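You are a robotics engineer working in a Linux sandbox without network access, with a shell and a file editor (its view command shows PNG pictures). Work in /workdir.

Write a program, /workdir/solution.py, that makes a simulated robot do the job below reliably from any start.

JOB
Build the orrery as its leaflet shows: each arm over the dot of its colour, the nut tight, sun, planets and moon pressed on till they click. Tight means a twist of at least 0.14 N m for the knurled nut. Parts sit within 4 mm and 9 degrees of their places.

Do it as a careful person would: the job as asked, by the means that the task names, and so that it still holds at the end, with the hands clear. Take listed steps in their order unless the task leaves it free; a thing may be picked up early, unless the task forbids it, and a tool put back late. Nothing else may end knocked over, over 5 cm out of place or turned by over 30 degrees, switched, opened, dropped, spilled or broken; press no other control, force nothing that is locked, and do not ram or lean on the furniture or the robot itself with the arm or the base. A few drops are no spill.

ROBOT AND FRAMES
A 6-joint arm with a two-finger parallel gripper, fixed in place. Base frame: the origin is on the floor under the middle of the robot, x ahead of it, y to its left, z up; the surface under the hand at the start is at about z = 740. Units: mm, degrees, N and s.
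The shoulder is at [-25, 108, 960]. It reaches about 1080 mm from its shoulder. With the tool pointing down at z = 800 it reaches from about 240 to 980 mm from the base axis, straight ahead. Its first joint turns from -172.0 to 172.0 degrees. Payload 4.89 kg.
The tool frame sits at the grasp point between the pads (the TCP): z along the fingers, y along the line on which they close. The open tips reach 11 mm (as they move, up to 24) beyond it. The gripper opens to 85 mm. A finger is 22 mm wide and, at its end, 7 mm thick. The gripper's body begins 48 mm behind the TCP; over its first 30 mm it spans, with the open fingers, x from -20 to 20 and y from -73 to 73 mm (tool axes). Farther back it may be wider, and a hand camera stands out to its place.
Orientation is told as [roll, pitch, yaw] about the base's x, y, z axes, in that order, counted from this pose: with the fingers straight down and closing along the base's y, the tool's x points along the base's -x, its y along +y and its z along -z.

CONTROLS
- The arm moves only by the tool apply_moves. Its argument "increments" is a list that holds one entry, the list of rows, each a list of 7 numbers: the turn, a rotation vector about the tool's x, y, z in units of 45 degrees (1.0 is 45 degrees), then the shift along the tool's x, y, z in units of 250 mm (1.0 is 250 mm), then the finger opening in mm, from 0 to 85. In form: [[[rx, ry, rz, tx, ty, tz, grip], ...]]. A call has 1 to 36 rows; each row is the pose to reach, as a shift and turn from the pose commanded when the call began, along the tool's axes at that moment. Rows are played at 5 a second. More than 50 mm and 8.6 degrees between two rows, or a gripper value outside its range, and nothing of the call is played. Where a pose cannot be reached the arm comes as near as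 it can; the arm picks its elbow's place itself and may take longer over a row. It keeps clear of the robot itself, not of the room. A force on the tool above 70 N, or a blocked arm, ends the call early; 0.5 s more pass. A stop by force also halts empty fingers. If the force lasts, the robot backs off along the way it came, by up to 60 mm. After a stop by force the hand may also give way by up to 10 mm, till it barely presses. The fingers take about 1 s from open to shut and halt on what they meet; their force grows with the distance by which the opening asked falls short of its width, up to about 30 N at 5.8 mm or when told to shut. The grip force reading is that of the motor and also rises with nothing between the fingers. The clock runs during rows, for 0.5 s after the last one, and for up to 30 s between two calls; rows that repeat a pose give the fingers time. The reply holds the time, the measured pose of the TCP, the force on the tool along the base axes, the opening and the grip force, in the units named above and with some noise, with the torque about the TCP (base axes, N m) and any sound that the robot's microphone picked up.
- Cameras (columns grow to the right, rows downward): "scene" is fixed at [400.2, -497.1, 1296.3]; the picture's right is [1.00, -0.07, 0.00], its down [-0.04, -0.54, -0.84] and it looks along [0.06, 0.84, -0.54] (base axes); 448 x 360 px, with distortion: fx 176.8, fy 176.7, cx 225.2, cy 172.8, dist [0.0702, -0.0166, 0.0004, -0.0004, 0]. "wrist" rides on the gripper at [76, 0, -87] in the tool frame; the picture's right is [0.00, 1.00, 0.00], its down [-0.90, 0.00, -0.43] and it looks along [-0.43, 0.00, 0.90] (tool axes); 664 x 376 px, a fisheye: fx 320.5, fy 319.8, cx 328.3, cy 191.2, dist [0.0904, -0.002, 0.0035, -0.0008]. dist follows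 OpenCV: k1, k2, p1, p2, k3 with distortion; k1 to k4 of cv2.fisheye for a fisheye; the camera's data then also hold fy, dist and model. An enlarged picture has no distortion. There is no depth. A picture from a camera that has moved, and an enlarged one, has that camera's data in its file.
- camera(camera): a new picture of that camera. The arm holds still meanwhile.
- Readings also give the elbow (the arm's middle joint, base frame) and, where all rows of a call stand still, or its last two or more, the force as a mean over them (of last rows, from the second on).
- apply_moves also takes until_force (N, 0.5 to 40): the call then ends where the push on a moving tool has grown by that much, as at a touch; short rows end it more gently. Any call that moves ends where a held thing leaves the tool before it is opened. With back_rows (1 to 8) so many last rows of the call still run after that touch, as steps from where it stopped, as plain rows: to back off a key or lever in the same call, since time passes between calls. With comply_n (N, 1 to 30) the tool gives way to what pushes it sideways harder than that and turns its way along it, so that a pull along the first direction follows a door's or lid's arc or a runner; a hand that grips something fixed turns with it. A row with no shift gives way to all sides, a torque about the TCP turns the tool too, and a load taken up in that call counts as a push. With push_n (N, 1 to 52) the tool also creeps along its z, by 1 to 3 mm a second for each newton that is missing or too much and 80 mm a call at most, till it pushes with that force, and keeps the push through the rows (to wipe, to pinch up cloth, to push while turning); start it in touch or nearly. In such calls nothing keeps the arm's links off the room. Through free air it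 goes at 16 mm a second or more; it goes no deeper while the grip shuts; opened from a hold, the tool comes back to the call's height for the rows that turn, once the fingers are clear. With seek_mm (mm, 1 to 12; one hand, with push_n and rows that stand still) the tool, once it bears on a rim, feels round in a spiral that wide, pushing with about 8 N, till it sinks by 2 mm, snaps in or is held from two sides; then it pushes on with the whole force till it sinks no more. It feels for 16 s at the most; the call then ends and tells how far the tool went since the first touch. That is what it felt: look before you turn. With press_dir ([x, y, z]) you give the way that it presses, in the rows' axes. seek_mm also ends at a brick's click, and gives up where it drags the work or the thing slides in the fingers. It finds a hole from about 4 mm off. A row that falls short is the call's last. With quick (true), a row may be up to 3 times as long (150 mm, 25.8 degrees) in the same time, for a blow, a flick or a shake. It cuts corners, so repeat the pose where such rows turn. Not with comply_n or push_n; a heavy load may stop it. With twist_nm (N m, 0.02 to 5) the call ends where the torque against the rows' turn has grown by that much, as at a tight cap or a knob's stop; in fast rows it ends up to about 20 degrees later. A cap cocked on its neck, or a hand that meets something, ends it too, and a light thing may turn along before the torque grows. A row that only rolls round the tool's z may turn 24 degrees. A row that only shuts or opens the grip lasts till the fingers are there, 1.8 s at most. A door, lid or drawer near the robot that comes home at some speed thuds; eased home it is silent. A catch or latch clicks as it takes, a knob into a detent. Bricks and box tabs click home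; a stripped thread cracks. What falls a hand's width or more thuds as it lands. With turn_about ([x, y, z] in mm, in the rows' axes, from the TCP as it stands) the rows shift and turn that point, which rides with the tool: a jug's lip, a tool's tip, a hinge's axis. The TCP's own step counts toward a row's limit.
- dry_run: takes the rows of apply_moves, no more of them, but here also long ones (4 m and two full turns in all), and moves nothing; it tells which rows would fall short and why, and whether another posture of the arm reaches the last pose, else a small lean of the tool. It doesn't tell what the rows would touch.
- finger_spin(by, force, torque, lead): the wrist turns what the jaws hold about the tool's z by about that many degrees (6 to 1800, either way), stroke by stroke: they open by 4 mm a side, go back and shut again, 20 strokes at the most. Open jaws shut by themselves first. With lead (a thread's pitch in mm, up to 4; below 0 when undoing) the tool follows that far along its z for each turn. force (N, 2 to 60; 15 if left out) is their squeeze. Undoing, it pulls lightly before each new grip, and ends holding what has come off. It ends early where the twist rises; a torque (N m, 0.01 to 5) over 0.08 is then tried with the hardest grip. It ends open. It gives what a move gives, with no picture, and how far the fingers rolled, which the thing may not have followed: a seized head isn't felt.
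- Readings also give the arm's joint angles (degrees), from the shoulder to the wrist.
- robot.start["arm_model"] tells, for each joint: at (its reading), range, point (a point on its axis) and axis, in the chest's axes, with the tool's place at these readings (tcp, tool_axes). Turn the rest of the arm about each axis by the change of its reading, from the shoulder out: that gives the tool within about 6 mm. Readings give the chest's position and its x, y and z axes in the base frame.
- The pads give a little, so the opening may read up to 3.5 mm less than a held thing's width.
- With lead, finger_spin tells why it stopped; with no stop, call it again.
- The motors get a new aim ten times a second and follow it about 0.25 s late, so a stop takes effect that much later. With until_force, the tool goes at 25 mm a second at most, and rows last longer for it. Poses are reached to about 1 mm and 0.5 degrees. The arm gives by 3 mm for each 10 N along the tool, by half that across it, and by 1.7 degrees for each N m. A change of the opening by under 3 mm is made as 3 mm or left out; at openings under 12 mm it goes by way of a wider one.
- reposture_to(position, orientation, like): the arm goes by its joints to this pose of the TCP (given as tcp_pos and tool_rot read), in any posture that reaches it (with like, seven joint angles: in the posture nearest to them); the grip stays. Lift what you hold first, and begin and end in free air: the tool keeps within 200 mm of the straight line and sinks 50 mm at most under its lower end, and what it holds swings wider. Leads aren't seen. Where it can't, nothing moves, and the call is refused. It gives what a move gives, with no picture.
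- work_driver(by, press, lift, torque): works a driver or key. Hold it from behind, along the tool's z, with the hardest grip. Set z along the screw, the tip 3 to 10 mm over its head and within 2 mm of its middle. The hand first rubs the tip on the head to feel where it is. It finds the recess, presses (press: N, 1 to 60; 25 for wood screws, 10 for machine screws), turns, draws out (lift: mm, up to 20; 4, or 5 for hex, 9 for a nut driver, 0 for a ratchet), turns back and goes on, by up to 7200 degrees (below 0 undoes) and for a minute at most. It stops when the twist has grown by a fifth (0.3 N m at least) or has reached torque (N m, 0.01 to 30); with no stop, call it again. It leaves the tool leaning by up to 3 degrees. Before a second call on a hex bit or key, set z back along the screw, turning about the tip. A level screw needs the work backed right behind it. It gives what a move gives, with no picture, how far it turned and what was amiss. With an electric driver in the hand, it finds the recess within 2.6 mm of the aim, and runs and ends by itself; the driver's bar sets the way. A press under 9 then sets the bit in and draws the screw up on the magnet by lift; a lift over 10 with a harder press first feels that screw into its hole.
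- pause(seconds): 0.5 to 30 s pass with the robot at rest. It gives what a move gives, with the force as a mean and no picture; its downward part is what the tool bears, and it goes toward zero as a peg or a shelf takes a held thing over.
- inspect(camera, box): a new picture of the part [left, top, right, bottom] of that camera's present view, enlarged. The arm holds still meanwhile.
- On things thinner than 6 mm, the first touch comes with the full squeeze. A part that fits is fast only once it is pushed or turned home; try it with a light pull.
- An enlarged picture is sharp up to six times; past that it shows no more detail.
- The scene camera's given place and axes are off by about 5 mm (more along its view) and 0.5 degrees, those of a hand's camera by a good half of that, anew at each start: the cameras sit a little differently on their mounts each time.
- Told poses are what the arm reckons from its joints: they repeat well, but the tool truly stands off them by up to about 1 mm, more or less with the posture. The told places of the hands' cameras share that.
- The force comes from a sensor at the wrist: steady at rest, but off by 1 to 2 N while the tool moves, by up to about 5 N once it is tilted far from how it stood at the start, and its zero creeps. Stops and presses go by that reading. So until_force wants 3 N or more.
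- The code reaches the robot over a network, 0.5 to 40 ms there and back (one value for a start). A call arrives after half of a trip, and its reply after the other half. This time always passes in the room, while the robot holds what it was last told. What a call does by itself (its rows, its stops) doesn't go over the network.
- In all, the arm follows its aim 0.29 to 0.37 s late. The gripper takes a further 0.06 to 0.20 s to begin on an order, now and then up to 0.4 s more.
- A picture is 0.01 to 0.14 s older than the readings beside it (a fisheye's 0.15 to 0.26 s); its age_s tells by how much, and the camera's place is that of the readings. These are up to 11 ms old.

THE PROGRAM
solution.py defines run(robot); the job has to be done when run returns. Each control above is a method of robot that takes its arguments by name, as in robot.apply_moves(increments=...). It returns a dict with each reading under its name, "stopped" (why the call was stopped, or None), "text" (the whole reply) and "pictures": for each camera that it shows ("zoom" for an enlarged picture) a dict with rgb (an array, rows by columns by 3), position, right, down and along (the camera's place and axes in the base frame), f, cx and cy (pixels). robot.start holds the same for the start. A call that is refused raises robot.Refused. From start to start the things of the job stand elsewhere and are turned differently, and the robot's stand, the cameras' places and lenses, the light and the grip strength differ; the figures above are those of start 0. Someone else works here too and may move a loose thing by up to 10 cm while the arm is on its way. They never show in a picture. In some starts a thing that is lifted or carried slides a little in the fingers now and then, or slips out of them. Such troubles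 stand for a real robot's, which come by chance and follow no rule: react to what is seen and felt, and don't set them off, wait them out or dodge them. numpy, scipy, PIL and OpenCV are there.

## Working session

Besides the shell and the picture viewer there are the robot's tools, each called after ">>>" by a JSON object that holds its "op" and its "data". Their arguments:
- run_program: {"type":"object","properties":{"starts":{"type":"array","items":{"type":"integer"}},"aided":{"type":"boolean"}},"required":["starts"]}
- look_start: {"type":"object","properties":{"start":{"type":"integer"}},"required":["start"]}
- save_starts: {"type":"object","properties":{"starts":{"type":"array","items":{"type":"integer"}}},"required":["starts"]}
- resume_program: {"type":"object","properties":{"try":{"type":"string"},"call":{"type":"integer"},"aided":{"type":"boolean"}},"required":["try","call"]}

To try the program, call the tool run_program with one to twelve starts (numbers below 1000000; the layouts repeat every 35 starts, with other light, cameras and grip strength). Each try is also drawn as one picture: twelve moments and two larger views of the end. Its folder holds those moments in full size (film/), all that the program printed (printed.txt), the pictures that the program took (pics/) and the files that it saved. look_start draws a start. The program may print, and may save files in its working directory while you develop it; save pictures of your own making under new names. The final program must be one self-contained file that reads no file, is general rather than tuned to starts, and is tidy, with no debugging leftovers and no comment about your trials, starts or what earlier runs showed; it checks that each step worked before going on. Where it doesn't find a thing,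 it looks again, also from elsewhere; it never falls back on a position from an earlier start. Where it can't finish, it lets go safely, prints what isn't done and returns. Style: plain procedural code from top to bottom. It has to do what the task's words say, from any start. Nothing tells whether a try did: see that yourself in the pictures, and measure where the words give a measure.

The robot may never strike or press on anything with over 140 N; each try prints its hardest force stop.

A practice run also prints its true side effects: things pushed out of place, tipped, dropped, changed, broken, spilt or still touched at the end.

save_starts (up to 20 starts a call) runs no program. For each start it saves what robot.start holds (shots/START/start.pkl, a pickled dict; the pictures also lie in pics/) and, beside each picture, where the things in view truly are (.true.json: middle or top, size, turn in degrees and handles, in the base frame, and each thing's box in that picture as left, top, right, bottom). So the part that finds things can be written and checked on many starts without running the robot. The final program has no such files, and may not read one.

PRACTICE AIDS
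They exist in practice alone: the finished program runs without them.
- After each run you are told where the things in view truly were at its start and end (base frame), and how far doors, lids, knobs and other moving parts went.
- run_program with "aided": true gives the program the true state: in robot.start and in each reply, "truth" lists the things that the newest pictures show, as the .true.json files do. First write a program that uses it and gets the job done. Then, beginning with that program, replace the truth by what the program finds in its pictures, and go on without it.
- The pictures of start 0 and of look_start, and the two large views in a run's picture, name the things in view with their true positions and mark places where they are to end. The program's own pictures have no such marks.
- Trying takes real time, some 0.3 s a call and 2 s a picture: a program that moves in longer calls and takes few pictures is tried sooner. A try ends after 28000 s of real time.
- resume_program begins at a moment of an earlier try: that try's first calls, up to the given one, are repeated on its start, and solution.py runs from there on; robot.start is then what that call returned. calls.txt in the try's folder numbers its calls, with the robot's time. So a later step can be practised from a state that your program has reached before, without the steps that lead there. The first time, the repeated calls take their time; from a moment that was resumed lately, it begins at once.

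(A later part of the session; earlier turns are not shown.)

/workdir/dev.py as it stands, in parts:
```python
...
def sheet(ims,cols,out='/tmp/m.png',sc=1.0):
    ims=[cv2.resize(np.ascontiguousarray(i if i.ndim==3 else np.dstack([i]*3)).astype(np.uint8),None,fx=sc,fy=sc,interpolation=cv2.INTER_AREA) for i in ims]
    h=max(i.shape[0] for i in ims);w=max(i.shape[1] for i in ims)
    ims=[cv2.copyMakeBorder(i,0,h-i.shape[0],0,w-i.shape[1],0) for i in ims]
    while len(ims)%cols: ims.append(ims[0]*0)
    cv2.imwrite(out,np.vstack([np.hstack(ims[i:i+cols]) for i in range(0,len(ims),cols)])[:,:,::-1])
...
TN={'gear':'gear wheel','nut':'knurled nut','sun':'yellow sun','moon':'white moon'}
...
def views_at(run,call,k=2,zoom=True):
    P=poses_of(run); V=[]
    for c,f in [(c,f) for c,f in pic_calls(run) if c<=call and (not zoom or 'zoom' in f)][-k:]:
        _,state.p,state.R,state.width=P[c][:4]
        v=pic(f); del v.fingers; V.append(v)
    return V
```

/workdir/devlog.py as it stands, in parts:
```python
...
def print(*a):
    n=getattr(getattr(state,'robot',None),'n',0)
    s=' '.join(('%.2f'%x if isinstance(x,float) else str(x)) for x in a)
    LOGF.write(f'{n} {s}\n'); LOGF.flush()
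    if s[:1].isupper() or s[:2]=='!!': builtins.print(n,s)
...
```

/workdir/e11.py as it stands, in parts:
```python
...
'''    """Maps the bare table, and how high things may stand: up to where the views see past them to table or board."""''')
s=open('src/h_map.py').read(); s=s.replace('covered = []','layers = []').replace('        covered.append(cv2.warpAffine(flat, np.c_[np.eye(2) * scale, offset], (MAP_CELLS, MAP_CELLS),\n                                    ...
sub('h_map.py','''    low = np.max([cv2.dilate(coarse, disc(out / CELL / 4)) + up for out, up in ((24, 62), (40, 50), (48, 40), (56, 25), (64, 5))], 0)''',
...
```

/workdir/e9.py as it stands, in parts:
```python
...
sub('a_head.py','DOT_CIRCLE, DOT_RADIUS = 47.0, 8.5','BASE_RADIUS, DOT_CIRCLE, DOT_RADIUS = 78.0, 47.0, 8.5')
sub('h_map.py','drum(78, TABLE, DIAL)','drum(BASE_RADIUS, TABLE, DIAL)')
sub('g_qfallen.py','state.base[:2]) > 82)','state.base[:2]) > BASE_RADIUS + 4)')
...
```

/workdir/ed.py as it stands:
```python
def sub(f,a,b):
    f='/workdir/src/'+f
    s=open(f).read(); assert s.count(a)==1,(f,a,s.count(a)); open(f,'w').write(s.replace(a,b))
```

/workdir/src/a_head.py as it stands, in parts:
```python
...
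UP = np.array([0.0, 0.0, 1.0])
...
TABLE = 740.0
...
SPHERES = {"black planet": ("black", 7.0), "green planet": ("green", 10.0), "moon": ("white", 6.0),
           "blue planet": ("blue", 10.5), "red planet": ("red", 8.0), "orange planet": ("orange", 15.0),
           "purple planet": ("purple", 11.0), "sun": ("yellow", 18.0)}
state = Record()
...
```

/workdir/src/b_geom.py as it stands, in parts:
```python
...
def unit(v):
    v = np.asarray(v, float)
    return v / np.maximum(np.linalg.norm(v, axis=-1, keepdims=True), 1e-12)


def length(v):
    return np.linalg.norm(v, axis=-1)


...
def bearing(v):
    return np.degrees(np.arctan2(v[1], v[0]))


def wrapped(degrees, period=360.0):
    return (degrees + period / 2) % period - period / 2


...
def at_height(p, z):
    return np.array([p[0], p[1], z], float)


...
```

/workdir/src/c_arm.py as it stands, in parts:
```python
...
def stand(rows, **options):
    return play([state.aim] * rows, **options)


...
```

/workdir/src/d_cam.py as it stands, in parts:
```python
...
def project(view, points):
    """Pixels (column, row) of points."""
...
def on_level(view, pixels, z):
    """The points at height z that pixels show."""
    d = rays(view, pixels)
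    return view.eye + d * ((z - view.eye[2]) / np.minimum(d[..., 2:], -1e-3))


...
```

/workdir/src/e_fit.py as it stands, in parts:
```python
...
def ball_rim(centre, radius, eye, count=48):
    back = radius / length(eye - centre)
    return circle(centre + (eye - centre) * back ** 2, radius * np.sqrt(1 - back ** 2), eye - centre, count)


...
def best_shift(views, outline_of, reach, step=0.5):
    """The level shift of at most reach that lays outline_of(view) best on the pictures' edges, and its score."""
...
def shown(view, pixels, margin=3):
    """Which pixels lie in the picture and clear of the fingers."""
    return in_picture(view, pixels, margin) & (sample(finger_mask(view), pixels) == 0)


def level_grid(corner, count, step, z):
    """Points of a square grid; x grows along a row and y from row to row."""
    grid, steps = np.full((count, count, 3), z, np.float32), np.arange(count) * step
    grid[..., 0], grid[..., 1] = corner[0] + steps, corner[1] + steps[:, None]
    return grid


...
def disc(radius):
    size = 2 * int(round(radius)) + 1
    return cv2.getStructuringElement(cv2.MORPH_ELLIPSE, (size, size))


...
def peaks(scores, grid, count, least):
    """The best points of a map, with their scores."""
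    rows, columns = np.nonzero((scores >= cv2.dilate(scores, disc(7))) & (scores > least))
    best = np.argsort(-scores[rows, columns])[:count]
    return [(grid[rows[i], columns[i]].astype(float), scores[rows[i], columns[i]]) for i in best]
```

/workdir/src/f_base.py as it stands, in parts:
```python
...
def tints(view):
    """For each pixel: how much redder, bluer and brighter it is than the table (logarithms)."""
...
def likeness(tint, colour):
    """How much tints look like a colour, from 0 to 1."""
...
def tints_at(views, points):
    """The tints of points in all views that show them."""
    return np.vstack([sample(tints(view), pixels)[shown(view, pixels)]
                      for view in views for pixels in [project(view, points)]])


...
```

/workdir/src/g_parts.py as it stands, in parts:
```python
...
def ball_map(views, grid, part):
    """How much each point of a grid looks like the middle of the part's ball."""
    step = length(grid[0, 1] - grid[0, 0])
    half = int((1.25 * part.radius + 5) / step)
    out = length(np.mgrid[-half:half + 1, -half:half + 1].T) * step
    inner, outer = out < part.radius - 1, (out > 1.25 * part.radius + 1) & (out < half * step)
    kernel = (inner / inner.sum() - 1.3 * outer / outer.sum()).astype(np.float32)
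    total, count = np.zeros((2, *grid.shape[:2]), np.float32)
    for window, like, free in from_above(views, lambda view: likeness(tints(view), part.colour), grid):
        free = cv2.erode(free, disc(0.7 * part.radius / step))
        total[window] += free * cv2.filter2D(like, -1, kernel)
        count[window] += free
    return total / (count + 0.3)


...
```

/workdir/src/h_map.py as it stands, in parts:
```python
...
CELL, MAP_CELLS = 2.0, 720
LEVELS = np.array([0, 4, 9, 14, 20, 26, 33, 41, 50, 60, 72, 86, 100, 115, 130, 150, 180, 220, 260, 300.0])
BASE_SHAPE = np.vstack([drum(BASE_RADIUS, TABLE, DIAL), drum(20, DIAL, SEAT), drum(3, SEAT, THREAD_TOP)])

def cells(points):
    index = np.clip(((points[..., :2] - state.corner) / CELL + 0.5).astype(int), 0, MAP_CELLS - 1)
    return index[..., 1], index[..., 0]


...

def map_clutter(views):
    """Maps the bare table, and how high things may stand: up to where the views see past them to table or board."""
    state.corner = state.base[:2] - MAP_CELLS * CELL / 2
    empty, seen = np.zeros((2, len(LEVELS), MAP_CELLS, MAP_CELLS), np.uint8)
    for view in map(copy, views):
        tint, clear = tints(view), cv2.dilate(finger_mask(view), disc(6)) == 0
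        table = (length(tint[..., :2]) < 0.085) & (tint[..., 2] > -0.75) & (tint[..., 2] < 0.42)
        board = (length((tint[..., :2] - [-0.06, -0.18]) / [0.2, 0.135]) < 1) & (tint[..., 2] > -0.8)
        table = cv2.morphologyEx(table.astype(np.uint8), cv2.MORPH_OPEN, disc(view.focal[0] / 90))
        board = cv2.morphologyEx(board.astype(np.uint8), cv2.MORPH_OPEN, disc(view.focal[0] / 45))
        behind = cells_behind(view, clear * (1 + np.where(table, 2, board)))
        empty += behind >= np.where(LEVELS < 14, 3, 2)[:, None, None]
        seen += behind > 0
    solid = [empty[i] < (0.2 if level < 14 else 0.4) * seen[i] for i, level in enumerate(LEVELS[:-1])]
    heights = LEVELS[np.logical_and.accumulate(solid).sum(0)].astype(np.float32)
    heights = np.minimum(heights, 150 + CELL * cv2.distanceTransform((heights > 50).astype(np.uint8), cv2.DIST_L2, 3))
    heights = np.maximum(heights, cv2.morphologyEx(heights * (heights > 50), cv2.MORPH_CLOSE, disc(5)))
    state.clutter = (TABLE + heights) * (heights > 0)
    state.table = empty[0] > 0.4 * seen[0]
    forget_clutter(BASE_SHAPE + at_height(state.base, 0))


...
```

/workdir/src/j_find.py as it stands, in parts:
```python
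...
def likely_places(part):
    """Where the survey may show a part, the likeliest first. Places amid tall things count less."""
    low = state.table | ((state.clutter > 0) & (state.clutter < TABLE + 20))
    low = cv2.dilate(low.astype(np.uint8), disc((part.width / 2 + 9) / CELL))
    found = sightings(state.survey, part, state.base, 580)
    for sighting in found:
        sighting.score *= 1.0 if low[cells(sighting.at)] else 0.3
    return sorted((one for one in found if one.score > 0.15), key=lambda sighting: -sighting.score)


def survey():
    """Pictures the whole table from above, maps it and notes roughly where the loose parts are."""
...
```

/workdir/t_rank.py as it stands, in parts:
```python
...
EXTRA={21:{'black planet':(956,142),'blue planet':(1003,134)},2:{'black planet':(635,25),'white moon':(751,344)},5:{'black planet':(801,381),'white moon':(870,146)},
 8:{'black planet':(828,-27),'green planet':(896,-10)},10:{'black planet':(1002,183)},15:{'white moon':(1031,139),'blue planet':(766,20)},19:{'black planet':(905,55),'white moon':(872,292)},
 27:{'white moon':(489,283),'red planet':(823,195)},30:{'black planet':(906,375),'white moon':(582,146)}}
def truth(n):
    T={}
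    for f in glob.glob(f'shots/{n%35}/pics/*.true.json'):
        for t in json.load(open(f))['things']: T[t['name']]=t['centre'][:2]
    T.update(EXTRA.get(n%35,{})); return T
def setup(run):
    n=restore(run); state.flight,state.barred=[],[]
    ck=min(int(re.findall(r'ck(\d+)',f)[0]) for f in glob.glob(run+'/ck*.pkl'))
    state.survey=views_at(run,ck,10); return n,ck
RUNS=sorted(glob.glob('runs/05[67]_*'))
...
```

View /tmp/m.png

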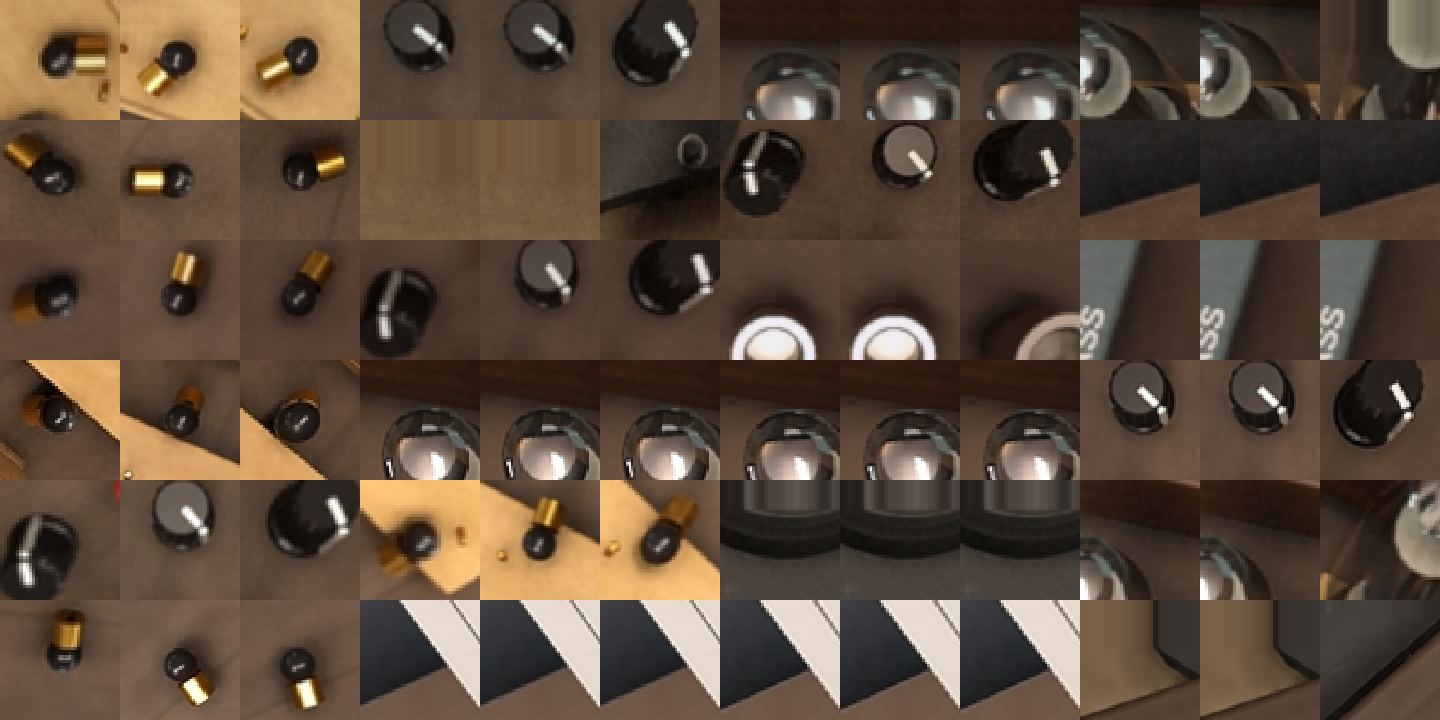

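```bash
cd /workdir && sed -n '/^def edge_score/,/^def find_edges/p;/^def level_grid/,$p' src/e_fit.py; grep -n '^def ' src/e_fit.py; sed -n '/^def has_room/,/^def /p;/^def brass_spots/,/^def /p' src/g_qfallen.py; grep -n 'sightings(\|ball_map(' src/*.py
```

```text
def edge_score(view, outline, spread=1.5):
    """How well outlines (the last two axes) lie on edges of the picture, from 0 to 1."""
    lab = colours(view)
    pixels, normals = outline_pixels(view, outline)
    over = length(sample(lab, pixels + spread * normals) - sample(lab, pixels - spread * normals))
    sideways = spread * normals[..., ::-1] * [1, -1]
    along = length(sample(lab, pixels + sideways) - sample(lab, pixels - sideways))
    strength = np.maximum(over - along - 0.5, 0)
    seen = usable(view, outline, pixels)
    return (seen * strength / (strength + 4)).sum(-1) / np.maximum(seen.sum(-1), 0.5 * outline[..., 6].sum(-1) + 1)


def best_shift(views, outline_of, reach, step=0.5):
    """The level shift of at most reach that lays outline_of(view) best on the pictures' edges, and its score."""
    grid = np.mgrid[-reach:reach + 1e-6:step, -reach:reach + 1e-6:step].reshape(2, -1).T
    shifts, scores = np.pad(grid[length(grid) <= reach], ((0, 0), (0, 5))), 0
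    for view in views:
        outline = outline_of(view)
        spread = max(1.5, 0.7 * step * view.focal[0] / length(outline[0, :3] - view.eye))
        scores = scores + edge_score(view, outline + shifts[:, None], spread)
    return shifts[scores.argmax(), :3], scores.max()


def find_edges(view, outline, reach):
def level_grid(corner, count, step, z):
    """Points of a square grid; x grows along a row and y from row to row."""
    grid, steps = np.full((count, count, 3), z, np.float32), np.arange(count) * step
    grid[..., 0], grid[..., 1] = corner[0] + steps, corner[1] + steps[:, None]
    return grid


def grid_pixels(view, grid):
    return np.concatenate([project(view, grid[i:i + 40]).astype(np.float32) for i in range(0, len(grid), 40)])


def disc(radius):
    size = 2 * int(round(radius)) + 1
    return cv2.getStructuringElement(cv2.MORPH_ELLIPSE, (size, size))


def from_above(views, image_of, grid):
    """For each view: the window of a level grid that it covers, image_of(view) laid out there, and what is shown."""
    for view in views:
        x, y, width, height = 8 * np.array(cv2.boundingRect(np.uint8(in_picture(view, project(view, grid[::8, ::8])))))
        if width:
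            window = np.s_[max(y - 12, 0):y + height + 4, max(x - 12, 0):x + width + 4]
            pixels, image = grid_pixels(view, grid[window]), image_of(view)
            blur = 0.45 * length(grid[0, 1] - grid[0, 0]) * view.focal[0] / (view.eye[2] - grid[0, 0, 2])
            if blur > 1:
                image = cv2.GaussianBlur(image, (0, 0), blur)
            free = cv2.remap(1 - finger_mask(view), pixels, None, cv2.INTER_NEAREST).astype(np.float32)
            yield window, cv2.remap(image, pixels, None, cv2.INTER_LINEAR, borderMode=cv2.BORDER_REPLICATE), free


def edge_tensor(lab):
    """For each pixel: the squared slope of the colour, and that times the cosine and sine of twice its direction."""
    dx, dy = cv2.Sobel(lab, -1, 1, 0, scale=0.25), cv2.Sobel(lab, -1, 0, 1, scale=0.25)
    xx, yy, xy = (np.einsum("ijk,ijk->ij", a, b) for a, b in ((dx, dx), (dy, dy), (dx, dy)))
    return xx + yy, xx - yy, 2 * xy


def outline_maps(views, grid, outlines):
    """For each flat outline, how well the views show it about each point of a level grid."""
    step, maps = length(grid[0, 1] - grid[0, 0]), []
    cosines, sines, count = np.zeros((3, *grid.shape[:2]), np.float32)
    for window, lab, free in from_above(views, colours, grid):
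        power, cosine, sine = edge_tensor(lab)
        free = cv2.erode(free, disc(2))
        cosines[window] += cosine * free / (power + 150)
        sines[window] += sine * free / (power + 150)
        count[window] += free
    for outline in outlines:
        half = int(np.abs(outline[:, :2]).max() / step) + 2
        kernel = np.zeros((2 * half + 1, 2 * half + 1, 2), np.float32)
        column, row = (outline[:, :2] / step + half).round().astype(int).T
        tx, ty = outline[:, 3:5].T
        np.add.at(kernel, (row, column), np.stack([ty ** 2 - tx ** 2, -2 * tx * ty], -1) / len(outline))
        maps.append(sum(cv2.filter2D(edges / np.maximum(count, 1), -1, kernel[..., i])
                        for i, edges in enumerate((cosines, sines))))
    return np.array(maps)


def peaks(scores, grid, count, least):
    """The best points of a map, with their scores."""
    rows, columns = np.nonzero((scores >= cv2.dilate(scores, disc(7))) & (scores > least))
    best = np.argsort(-scores[rows, columns])[:count]
    return [(grid[rows[i], columns[i]].astype(float), scores[rows[i], columns[i]]) for i in best]


5:def across(axis):
11:def circle(centre, radius, axis=UP, count=40):
18:def line(a, b, count=8):
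22:def hexagon(centre, flats, count=5):
27:def placed(outline, at, axes):
31:def ball_rim(centre, radius, eye, count=48):
36:def rod_sides(a, b, radius, eye, count=8):
41:def colours(view):
48:def outline_pixels(view, outline):
55:def usable(view, outline, pixels):
59:def edge_score(view, outline, spread=1.5):
71:def best_shift(views, outline_of, reach, step=0.5):
82:def find_edges(view, outline, reach):
101:def fit_outline(views, outline_of, guess, reaches=(1.2, 0.6, 0.4), doubt=5.0):
126:def fit_anywhere(views, outline_of, at, rises, reach):
137:def hand_boxes(width):
147:def finger_mask(view):
159:def shown(view, pixels, margin=3):
164:def level_grid(corner, count, step, z):
171:def grid_pixels(view, grid):
175:def disc(radius):
180:def from_above(views, image_of, grid):
194:def edge_tensor(lab):
201:def outline_maps(views, grid, outlines):
222:def peaks(scores, grid, count, least):
def brass_spots(views, part, middle, radius):
    """Places away from other parts where the views show a patch of brass as large as the gear or nut."""
    if part.kind not in ("gear", "nut") or not part.fell:
        return []
    grid = level_grid(middle[:2] - radius, int(radius), 2.0, TABLE + 11)
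    found = peaks(ball_map(views, grid, Record(colour="brass", radius=0.4 * part.width)), grid, 25, 0.2)
    others = [other for other in state.parts.values() if other is not part and other.at is not None]
    known = np.vstack([BASE_SHAPE + at_height(state.base, 0)] + [cloud(one, one.at, one.axes) for one in others])
    return [at for at, _ in found if length(known[:, :2] - at[:2]).min() > 5][:5]


def covered(views, points):
def has_room(part, at, axes):
    """Whether a part in this pose stays out of the table and the base."""
    points = cloud(part, at, axes)
    out = length(points[:, :2] - state.base[:2])
    return (np.select([out < 18, out < BASE_RADIUS - 10], [SEAT, DIAL], TABLE) - points[:, 2]).max() < 4.5


def fit_fallen(views, part, middle, radius):
src/g_parts.py:211:def ball_map(views, grid, part):
src/g_parts.py:226:def sightings(views, part, middle, radius):
src/g_parts.py:235:            found += [(at, score, 0.0) for at, score in peaks(ball_map(views, grid, part), grid, 8, 0.2)]
src/g_qfallen.py:92:def foot_sightings(views, part, middle, radius):
src/g_qfallen.py:97:        found += peaks(ball_map(views, grid, foot), grid, 6, 0.08)
src/g_qfallen.py:111:    found = peaks(ball_map(views, grid, Record(colour="brass", radius=0.4 * part.width)), grid, 25, 0.2)
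src/g_qfallen.py:145:    for foot in foot_sightings(views, part, middle, radius):
src/j_find.py:95:    found = sightings(state.survey, part, state.base, 580)
src/j_find.py:156:    for sighting in sightings(views, part, middle, radius)[:2]:
src/j_find.py:198:        if views and follow_up(part, sightings(views, part, last, radius)[:2], views, last, radius):
```

```bash
cd /workdir && cat > /tmp/e.py <<'E'
from ed import sub
sub('g_parts.py','''peaks(ball_map(views, grid, part), grid, 8, 0.2)]''','''peaks(ball_map(views, grid, part), grid, 24, 0.2)]''')
sub('g_parts.py','''def ball_map(views, grid, part):
    """How much each point of a grid looks like the middle of the part's ball."""
''','''def colour_image(view, colour):
    """How much each pixel looks like a colour; highlights on black things are filled in."""
    like = likeness(tints(view), colour)
    if colour == "black":
        like = cv2.morphologyEx(like, cv2.MORPH_CLOSE, disc(2.5 * view.focal[0] / (view.eye[2] - TABLE)))
    return like


def roundness(views, part, at):
    """How clearly the views show the rim of the part's ball about a place, from 0 to 1."""
    scores = [best_shift([view], lambda _: ball_rim(at, part.radius, view.eye), 4.0, 1.0)[1]
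              for view in views if shown(view, project(view, at[None]))[0]]
    return sum(scores) / (len(scores) + 0.3)


def ball_map(views, grid, part):
    """How much each point of a grid looks like the middle of the part's ball."""
''')
sub('g_parts.py','''lambda view: likeness(tints(view), part.colour), grid)''','''lambda view: colour_image(view, part.colour), grid)''')
E
PYTHONPATH=. python3 /tmp/e.py; cat > t_b3.py <<'E'
from t_rank import *
EXTRA[27]['black planet']=(934,183)
for run in RUNS:
    n,_=setup(run); T=truth(n)
    for name in sys.argv[1:] or SPHERES:
        part=state.parts[name]; t=T.get(TN.get(name,name)); L=likely_places(part)
        for s in L: s.r=roundness(state.survey,part,s.at)
        L.sort(key=lambda s:-s.score*s.r)
        print(n,name[:6],len(L),' '.join(('*' if t is not None and length(s.at[:2]-t)<15 else '')+'%.2f/%.2f(%d)'%(s.score,s.r,length(s.at[:2]-state.base[:2])) for s in L[:5]), '?' if t is None else '')
E
time python3 t_b3.py 'black planet'
```

```text
126 black  23 *0.44/0.76(245) 0.44/0.37(473) 0.23/0.55(530) 0.45/0.25(532) 0.43/0.25(523) 
132 black  24 *0.58/0.77(284) 0.34/0.52(570) 0.31/0.43(482) 0.25/0.44(521) 0.24/0.36(267) 
142 black  21 *0.65/0.61(280) 0.33/0.52(571) 0.32/0.44(530) 0.20/0.69(676) 0.19/0.70(663) 
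145 black  28 *0.60/0.50(150) 0.31/0.62(504) 0.42/0.42(640) 0.34/0.50(551) 0.28/0.40(498) 
148 black  25 *0.67/0.58(162) 0.50/0.68(542) 0.38/0.61(533) 0.47/0.34(378) 0.34/0.42(346) 
150 black  24 *0.80/0.63(340) 0.29/0.45(568) 0.27/0.49(518) 0.28/0.44(489) 0.29/0.39(272) 
155 black  28 0.74/0.58(370) 0.45/0.39(473) 0.24/0.54(540) 0.25/0.52(589) 0.24/0.49(357) ?
159 black  28 *0.65/0.61(302) 0.56/0.49(565) 0.52/0.48(580) 0.53/0.46(585) 0.51/0.47(556) 
161 black  28 *0.47/0.79(245) 0.41/0.37(472) 0.26/0.54(530) 0.47/0.28(530) 0.47/0.26(522) 
167 black  31 *0.55/0.78(284) 0.37/0.49(564) 0.32/0.46(482) 0.24/0.47(521) 0.30/0.28(83) 
170 black  29 *0.57/0.61(194) 0.36/0.51(571) 0.34/0.53(520) 0.27/0.42(490) 0.21/0.51(259) 
21 black  22 *0.46/0.77(247) 0.30/0.53(528) 0.43/0.35(473) 0.48/0.24(527) 0.24/0.47(578) 
56 black  24 *0.53/0.78(245) 0.31/0.53(530) 0.42/0.36(473) 0.54/0.27(526) 0.25/0.47(579) 
91 black  23 *0.46/0.79(247) 0.29/0.54(531) 0.46/0.28(529) 0.31/0.41(470) 0.46/0.25(520) 
real	0m23.623s
user	0m22.637s
sys	0m0.868s
```

```bash
cd /workdir && cat > /tmp/e.py <<'E'
from ed import sub
sub('j_find.py','''    """Where the survey may show a part, the likeliest first. Places amid tall things count less."""''',
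'''    """Where the survey may show a part, the likeliest first. Places far out or amid tall things count less."""''')
sub('j_find.py','''        sighting.score *= 1.0 if low[cells(sighting.at)] else 0.3
''','''        sighting.score *= 1.0 if low[cells(sighting.at)] else 0.3
        if part.kind == "sphere":
            sighting.score *= min(roundness(state.survey, part, sighting.at) / 0.55, 1.2)
            sighting.score *= np.interp(length(sighting.at[:2] - state.base[:2]), [440, 640], [1.0, 0.3])
''')
E
PYTHONPATH=. python3 /tmp/e.py; cat > t_b3.py <<'E'
from t_rank import *
EXTRA[27]['black planet']=(934,183)
for run in RUNS:
    n,_=setup(run); T=truth(n); print(n,end=' ')
    for name in sys.argv[1:] or SPHERES:
        part=state.parts[name]; t=T.get(TN.get(name,name)); L=likely_places(part)
        print(name[:3],len(L),' '.join(('*' if t is not None and length(s.at[:2]-t)<15 else '')+'%d'%(100*s.score) for s in L[:2])+('?' if t is None else ''),end=' | ')
    print()
E
time python3 t_b3.py
```

```text
126 bla 3 *53 26 | gre 7 *107 36 | moo 20 *99 53 | blu 2 *84 19 | red 6 *97 28 | ora 1 *74 | pur 1 *104 | sun 1 *95 | 
132 bla 6 *69 20 | gre 5 *99 26 | moo 18 *91 37 | blu 2 97 19? | red 4 *97 31 | ora 3 *79 23 | pur 2 *107 18 | sun 1 *102 | 
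142 bla 5 *72 17 | gre 6 102 36? | moo 11 *102 28 | blu 2 *94 17 | red 4 104 29? | ora 1 *64 | pur 1 *109 | sun 1 *104 | 
145 bla 5 *54 27 | gre 4 *94 18 | moo 20 *88 43 | blu 2 87 55? | red 7 *98 30 | ora 1 *72 | pur 2 *106 15 | sun 1 *101 | 
148 bla 11 *70 38 | gre 5 *101 35 | moo 15 94 50? | blu 2 *98 16 | red 6 *105 29 | ora 2 *75 20 | pur 2 *105 29 | sun 1 *101 | 
150 bla 6 *91 20 | gre 3 102 29? | moo 21 *100 46 | blu 2 94 23? | red 5 101 28? | ora 3 *88 21 | pur 1 *106 | sun 1 *99 | 
155 bla 6 77 27? | gre 5 96 30? | moo 22 *92 42 | blu 2 *91 17 | red 5 *101 30 | ora 1 *79 | pur 2 *108 16 | sun 1 *101 | 
159 bla 13 *71 27 | gre 5 *108 34 | moo 22 *95 43 | blu 3 96 19? | red 6 *105 28 | ora 2 *80 24 | pur 2 *105 16 | sun 1 *97 | 
161 bla 6 *56 24 | gre 6 *106 37 | moo 24 *97 43 | blu 2 *86 19 | red 5 *98 30 | ora 2 *79 15 | pur 1 *103 | sun 1 *101 | 
167 bla 6 *66 22 | gre 4 *100 34 | moo 17 *90 40 | blu 2 97 15? | red 4 *96 34 | ora 2 *79 *19 | pur 1 *105 | sun 1 *102 | 
170 bla 7 *63 23 | gre 3 *97 17 | moo 18 *91 32 | blu 1 93? | red 5 99 30? | ora 1 *78 | pur 1 *105 | sun 1 *102 | 
21 bla 4 *55 24 | gre 6 *106 36 | moo 23 *98 48 | blu 2 *85 21 | red 5 *98 26 | ora 1 *84 | pur 1 *103 | sun 1 *102 | 
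56 bla 5 *63 24 | gre 5 *108 35 | moo 22 *95 43 | blu 1 *88 | red 5 *97 28 | ora 2 *81 18 | pur 1 *105 | sun 1 *101 | 
91 bla 5 *54 20 | gre 4 *105 37 | moo 19 *94 46 | blu 2 *87 19 | red 4 *97 31 | ora 1 *74 | pur 1 *104 | sun 1 *98 | 
real	2m36.412s
user	2m18.438s
sys	0m16.002s
```

```bash
cd /workdir && cat > t_l2.py <<'E'
from t_rank import *
run='runs/056_start126'; n,ck=setup(run)
V=views_at(run,412,20,zoom=False); W=V[0::2]
sheet([W[i].rgb for i in (0,1,2,7,8,9)],2)
E
python3 t_l2.py
```

```text
(no output)
```

View /tmp/m.png

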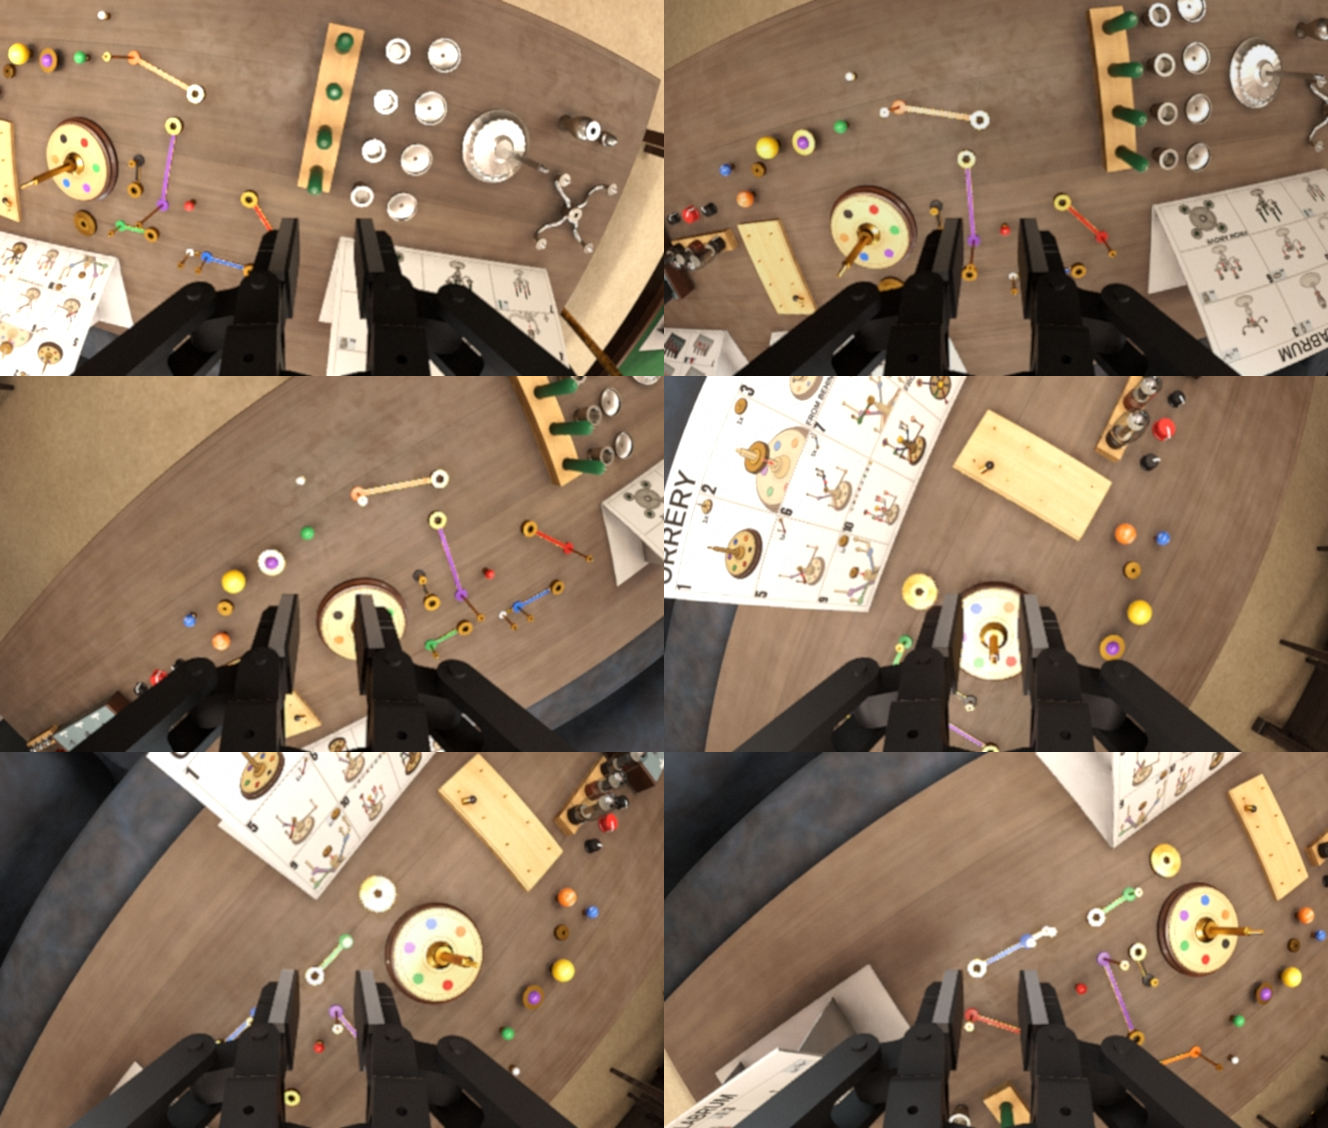

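```bash
cd /workdir && cat >> t_l2.py <<'E'
def board(v,a,b,side,v2,top):
    A,B=on_level(v,np.array(a,float),TABLE),on_level(v,np.array(b,float),TABLE); e=unit(B-A)
    d=on_level(v,np.array(side,float),TABLE)-v.eye; S=v.eye+d*((A-v.eye)@e)/(d@e); up=unit(S-A); nrm=np.cross(e,up)
    d=on_level(v2,np.array(top,float),TABLE)-v2.eye; Tp=v2.eye+d*((A-v2.eye)@nrm)/(d@nrm); L=(Tp-A)@up
    print(A,B,length(B-A),'lean',np.degrees(np.arcsin(up[2])),'len',L,'top',A+L*up,B+L*up); return A,B,L*up
board(W[1],(488,207),(662,168),(546,374),W[1],(662,335))
board(W[7],(205,236),(299,0),(0,226),W[7],(30,115))
board(W[9],(449,95),(553,0),(373,0),W[7],(30,115))
E
python3 t_l2.py
```

```text
[418.67 575.21 740.  ] [112.55 877.38 740.  ] 430.1313092824521 lean 53.84324592689222 len 287.85823981705585 top [537.98 696.08 972.42] [231.86 998.25 972.42]
[807.76 382.19 740.  ] [1117.71  130.42  740.  ] 399.328421874515 lean 61.294790251022135 len 277.5512254912944 top [891.81 485.67 983.44] [1201.76  233.89  983.44]
[812.11 380.77 740.  ] [1053.25  209.87  740.  ] 295.568003608826 lean 10.016137315748722 len 351.2082091894528 top [1012.09  662.95  801.08] [1253.24  492.04  801.08]
```

```bash
cd /workdir && cat > /tmp/e.py <<'E'
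from ed import sub
sub('h_map.py','''def map_clutter(views):''','''def leaflet_heights(views, heights):
    """How high the leaflets stand. They lean back from a long straight foot and overhang the table behind it."""
    tall = cv2.morphologyEx((heights > 50).astype(np.uint8), cv2.MORPH_OPEN, disc(4))
    grid, leaflets = level_grid(state.corner, MAP_CELLS, CELL, TABLE), np.zeros_like(heights)
    for contour in cv2.findContours(tall, cv2.RETR_LIST, cv2.CHAIN_APPROX_NONE)[0]:
        corners = np.array([grid[row, column] for column, row in cv2.approxPolyDP(contour, 6, True)[:, 0]])
        for a, b in zip(corners, np.roll(corners, -1, 0)):
            if length(b - a) < 240:
                continue
            along, back = unit(b - a), np.cross(unit(b - a), UP)
            face = np.vstack([np.linspace(a, b, 20) + depth * (back + LEAFLET_SLOPE * UP) for depth in (20, 40, 60)])
            paper = likeness(tints_at(views, face), "white")
            print('edge', a, b, back @ (a - state.arm.origin), paper.sum() / (len(paper) + 1)) #dbg
            if back @ (a - state.arm.origin) > 0 and paper.sum() > 0.3 * len(paper):
                aside, depth = np.abs((grid - (a + b) / 2) @ along), (grid - a) @ back
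                under = (aside < length(b - a) / 2 + 15) & (depth < LEAFLET_DEPTH)
                leaflets[under] = np.maximum(leaflets[under], np.minimum(LEAFLET_SLOPE * depth[under], LEAFLET_HEIGHT))
    return leaflets


def map_clutter(views):''')
sub('h_map.py','''    for view in map(copy, views):
''','''    views = [copy(view) for view in views]
    for view in views:
''')
sub('h_map.py','''    state.clutter = (TABLE''','''    heights = np.maximum(heights, leaflet_heights(views, heights))
    state.clutter = (TABLE''')
sub('h_map.py','''BASE_SHAPE = ''','''LEAFLET_SLOPE, LEAFLET_DEPTH, LEAFLET_HEIGHT = 1.7, 180.0, 250.0
BASE_SHAPE = ''')
E
PYTHONPATH=. python3 /tmp/e.py; cat > t_l3.py <<'E'
from t_rank import *
ims=[]
for run,ck in [('runs/056_start126',412)]+[(r,None) for r in RUNS if r[-3:] not in ('126','161','t56')]:
    n,c=setup(run); V=views_at(run,ck or c,20,zoom=False); print(n)
    map_clutter(V[0::2]+V[1::2])
    h=np.clip((state.clutter-TABLE)/300,0,1)
    im=cv2.applyColorMap((h*255).astype(np.uint8),cv2.COLORMAP_JET)[:,:,::-1].copy()
    im[state.clutter==0]=0; im[state.table&(state.clutter==0)]=(70,70,70); ims.append(im)
sheet(ims,4,sc=0.55)
E
python3 t_l3.py | sed 's/ 740\. *//g' | awk '{printf "%s%s", $0, (/^edge/?" ; ":"\n")}' | sed 's/\.[0-9]*\]/]/g; s/\(\.[0-9][0-9]\)[0-9]*/\1/g'
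```

```text
126
edge [409.49 581] [139.49 851] 658.10 0.57 ; edge [1093.49  145.41 ] [815.49 377] 773.68 0.72 ; edge [961.49 555] [603.49 923] 1033.31 0.08 ; edge [603.49 923] [1125.49  923.41 ] -923.30 0.0 ; edge [1365.49  675.41 ] [1229.49  429.41 ] -815.69 0.54 ; edge [1225.49 -462.59 ] [1027.49 -260.59 ] 508.36 0.19 ; 132
edge [311.83 748] [107.83 950] 709.22 0.69 ; edge [1093.83  226.63 ] [797.83 492] 859.65 0.74 ; edge [931.83 650] [ 553.83 1040.63 ] 1078.92 0.08 ; edge [ 553.83 1040.63 ] [ 849.83 1040.63 ] -1040.62 0.0 ; edge [861.83 938] [1133.83  968.63 ] -845.05 0.0 ; edge [1133.83  968.63 ] [1063.83  700.63 ] -794.28 0.29 ; 142
edge [311.75 693] [ 83.75 885] 692.46 0.82 ; edge [975.75 231] [699.75 535] 833.47 0.82 ; edge [841.75 681] [ 501.75 1029.19 ] 1035.28 0.15 ; edge [ 501.75 1029.19 ] [ 813.75 1029.19 ] -1029.29 0.0 ; edge [827.75 971] [1101.75 1013.19 ] -843.75 0.18 ; edge [1101.75 1013.19 ] [1039.75  743.19 ] -788.54 0.05 ; 145
edge [376.49 753] [ 120.49 1011.96 ] 755.71 0.79 ; edge [ 298.49 1109.96 ] [498.49 865] -888.08 0.72 ; edge [1072.49  307.96 ] [794.49 593] 940.67 0.80 ; edge [896.49 765] [ 560.49 1109.96 ] 1133.61 0.02 ; edge [ 756.49 1009.96 ] [1026.49 1069.96 ] -834.82 0.0 ; edge [1026.49 1069.96 ] [986.49 807] -793.93 0.07 ; 148
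edge [ 932.32 -244.34 ] [924.32 151] 867.21 0.76 ; edge [1122.32  209.66 ] [1124.32  791.66 ] 1061.59 0.12 ; edge [1424.32 -264.34 ] [1174.32 -376.34 ] -798.94 0.28 ; edge [1262.32 -646.34 ] [ 926.32 -646.34 ] -646.24 0.54 ; 150
edge [380.83 690] [108.83 950] 720.64 0.69 ; edge [1090.83  222.14 ] [808.83 502] 884.01 0.74 ; edge [928.83 662] [ 550.83 1052.14 ] 1084.77 0.08 ; edge [ 550.83 1052.14 ] [ 840.83 1052.14 ] -1052.24 0.0 ; edge [854.83 942] [1132.83  982.14 ] -819.43 0.0 ; edge [1132.83  982.14 ] [1064.83  712.14 ] -800.45 0.46 ; 155
edge [409.17 580] [145.17 834] 660.66 0.74 ; edge [1141.17  106.85 ] [857.17 386] 835.14 0.79 ; edge [983.17 536] [577.17 948] 1034.36 0.07 ; edge [577.17 948] [1025.17  948.85 ] -948.94 0.0 ; edge [1013.17  812.85 ] [1299.17  804.85 ] -839.27 0.05 ; edge [1299.17  804.85 ] [1185.17  542.85 ] -815.01 0.22 ; edge [1185.17  542.85 ] [1463.17  454.85 ] -857.16 0.84 ; 159
edge [350.97 710.3 ] [138.97 920.3 ] 709.46 0.67 ; edge [ 340.97 1000.3  ] [538.97 766.3 ] -860.69 0.55 ; edge [1126.97  182.3  ] [842.97 456.3 ] 872.08 0.71 ; edge [974.97 612.3 ] [ 594.97 1000.3  ] 1082.17 0.09 ; edge [ 594.97 1000.3  ] [ 916.97 1000.3  ] -1000.29 0.0 ; edge [932.97 898.3 ] [1202.97  914.3  ] -845.07 0.0 ; edge [1202.97  914.3  ] [1118.97  656.3  ] -803.85 0.27 ; edge [1118.97  656.3  ] [1406.97  588.3  ] -882.09 0.61 ; edge [1406.97  588.3  ] [1256.97  368.3  ] -781.57 0.92 ; edge [1238.97 -393.7  ] [1026.97 -189.7  ] 533.84 0.24 ; 167
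edge [ 299.99 1041.48 ] [501.99 799] -851.62 0.71 ; edge [1089.99  227.48 ] [797.99 491] 859.49 0.76 ; edge [925.99 659] [ 553.99 1041.48 ] 1080.50 0.08 ; edge [ 553.99 1041.48 ] [ 857.99 1041.48 ] -1041.47 0.0 ; edge [869.99 953] [1149.99  985.48 ] -855.33 0.0 ; edge [1149.99  985.48 ] [1077.99  715.48 ] -799.26 0.17 ; 170
edge [374.43 758] [ 124.43 1008.33 ] 758.62 0.80 ; edge [ 266.43 1136.33 ] [484.43 898] -919.81 0.67 ; edge [1096.43  292.33 ] [902.43 480] 931.26 0.79 ; edge [912.43 752] [ 534.43 1136.33 ] 1135.32 0.03 ; edge [ 774.43 1018.33 ] [1056.43 1080.33 ] -841.26 0.0 ; edge [1056.43 1080.33 ] [1008.43  812.33 ] -790.34 0.03 ; 21
edge [345.31 644] [143.31 842] 660.52 0.76 ; edge [1115.31  128.87 ] [865.31 336] 774.31 0.77 ; edge [999.31 520] [605.31 922] 1035.70 0.16 ; edge [605.31 922] [1029.31  922.87 ] -923.16 0.0 ; edge [1015.31  794.87 ] [1307.31  778.87 ] -846.24 0.30 ; edge [1307.31  778.87 ] [1189.31  522.87 ] -806.68 0.2 ; 91
edge [408.88 579] [140.88 845] 656.83 0.80 ; edge [334.88 923] [530.88 719] -837.81 0.71 ; edge [1120.88  123.27 ] [864.88 337] 774.91 0.78 ; edge [1000.88  519.27 ] [600.88 923] 1033.88 0.14 ; edge [600.88 923] [1024.88  923.27 ] -923.17 0.0 ; edge [1012.88  799.27 ] [1294.88  781.27 ] -858.24 0.34 ; edge [1294.88  781.27 ] [1176.88  519.27 ] -805.16 0.18 ; 
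```

View /tmp/m.png

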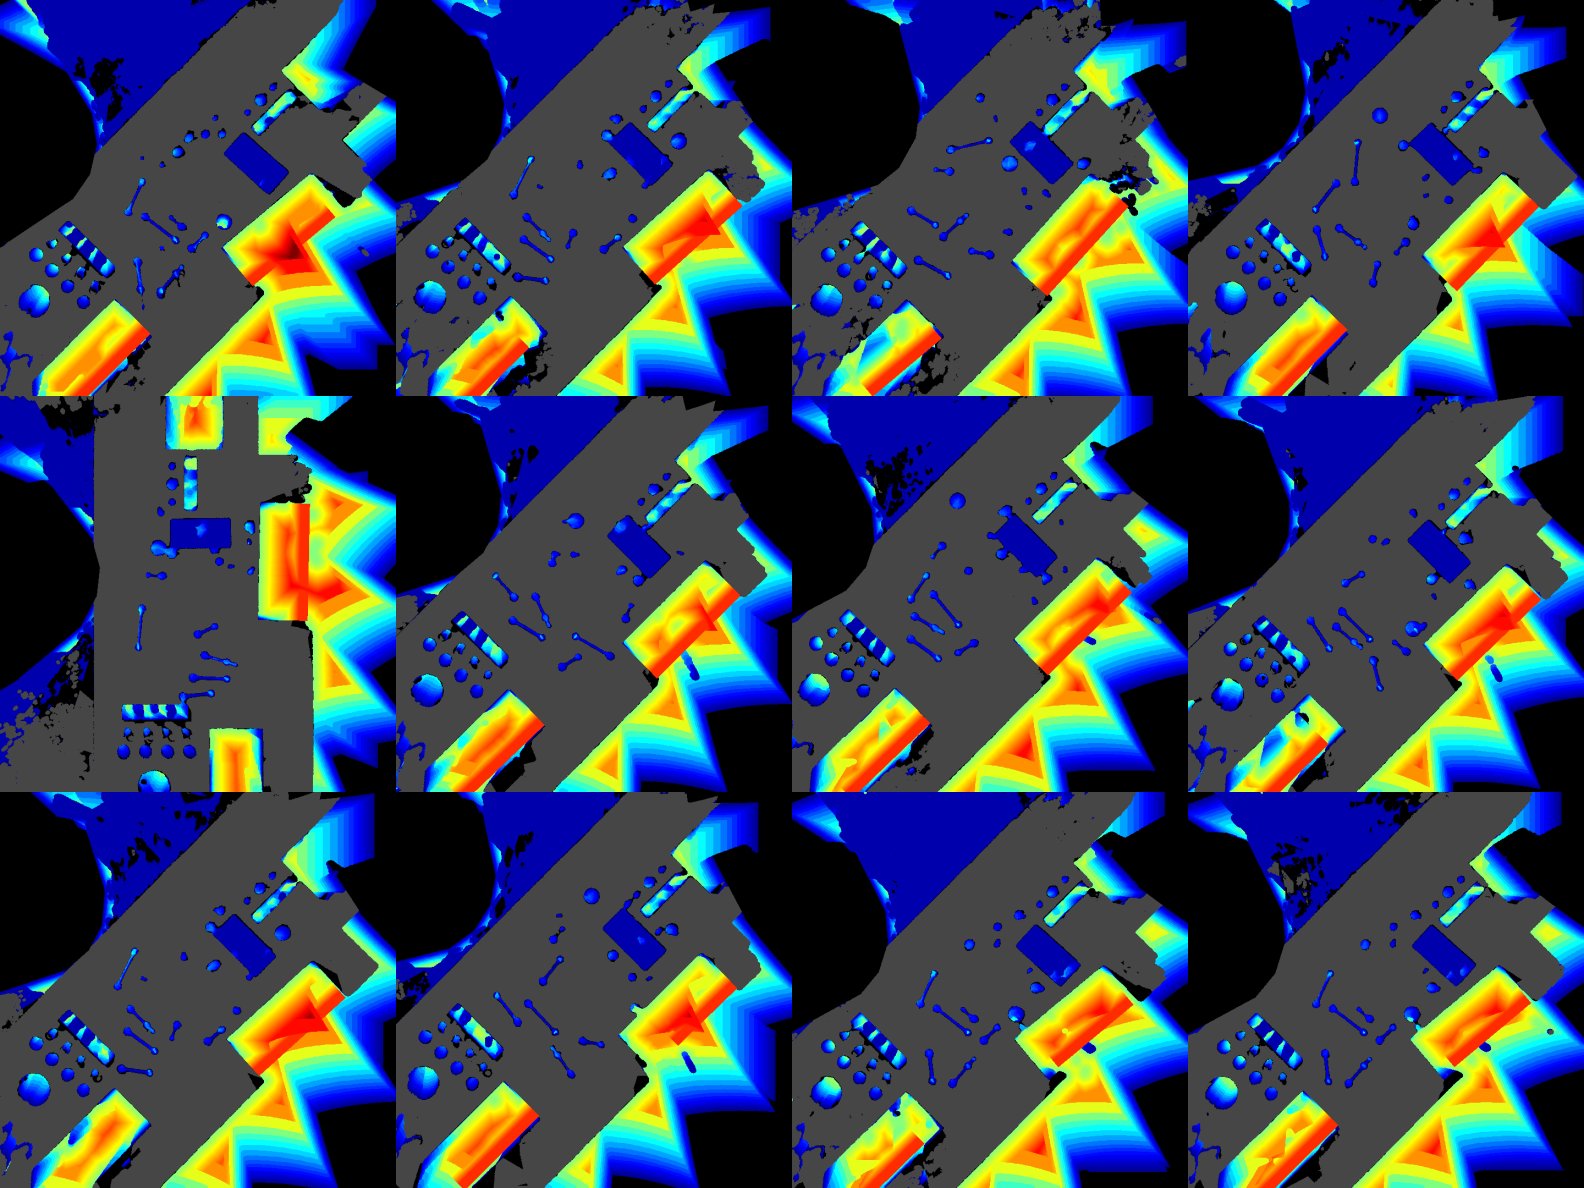

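```bash
cd /workdir && python3 - <<'E'
import re
s=open('src/h_map.py').read()
a=s.index('def leaflet_heights'); b=s.index('def map_clutter')
s=s[:a]+'''def front_edges(tall):
    """The long straight edges of a map's tall cells that face the robot: their ends, and the way that lies behind."""
    filled, steps = cv2.morphologyEx(tall, cv2.MORPH_CLOSE, disc(12)), np.arange(0.0, 400.0, CELL)
    for contour in cv2.findContours(tall, cv2.RETR_LIST, cv2.CHAIN_APPROX_NONE)[0]:
        corners = [at_height(state.corner + CELL * cell, TABLE) for cell in cv2.approxPolyDP(contour, 5, True)[:, 0]]
        for a, b in zip(corners, corners[1:] + corners[:1]):
            middle, back = (a + b) / 2, np.cross(b - a, UP)
            if length(back) > 120 and abs(wrapped(bearing(back) - bearing(middle - state.arm.origin))) < 50:
                rays = [middle + np.outer(steps, unit(end - middle)) for end in (a, b)]
                a, b = (ray[filled[cells(ray + 30 * unit(back))].cumprod().sum() - 1] for ray in rays)
                if 240 < length(b - a) < 560:
                    yield a, b, unit(back)


def leaflet_heights(views, heights):
    """How high the leaflets stand. They lean back from their front edge and overhang the table behind their foot."""
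    grid, leaflets = level_grid(state.corner, MAP_CELLS, CELL, TABLE), np.zeros_like(heights)
    for a, b, back in front_edges(cv2.morphologyEx((heights > 50).astype(np.uint8), cv2.MORPH_OPEN, disc(4))):
        face = np.vstack([np.linspace(a, b, 20) + depth * (back + LEAFLET_SLOPE * UP) for depth in (20, 40, 60)])
        paper = likeness(tints_at(views, face), "white")
        if paper.sum() > 0.4 * len(paper):
            aside, depth = np.abs((grid - (a + b) / 2) @ unit(b - a)), (grid - a) @ back
            under = (aside < length(b - a) / 2 + 15) & (depth < LEAFLET_DEPTH)
            leaflets[under] = np.maximum(leaflets[under], np.minimum(LEAFLET_SLOPE * depth[under], LEAFLET_HEIGHT))
    return leaflets


'''+s[b:]
open('src/h_map.py','w').write(s)
E
python3 t_l3.py >/dev/null
```

```text
(no output)
```

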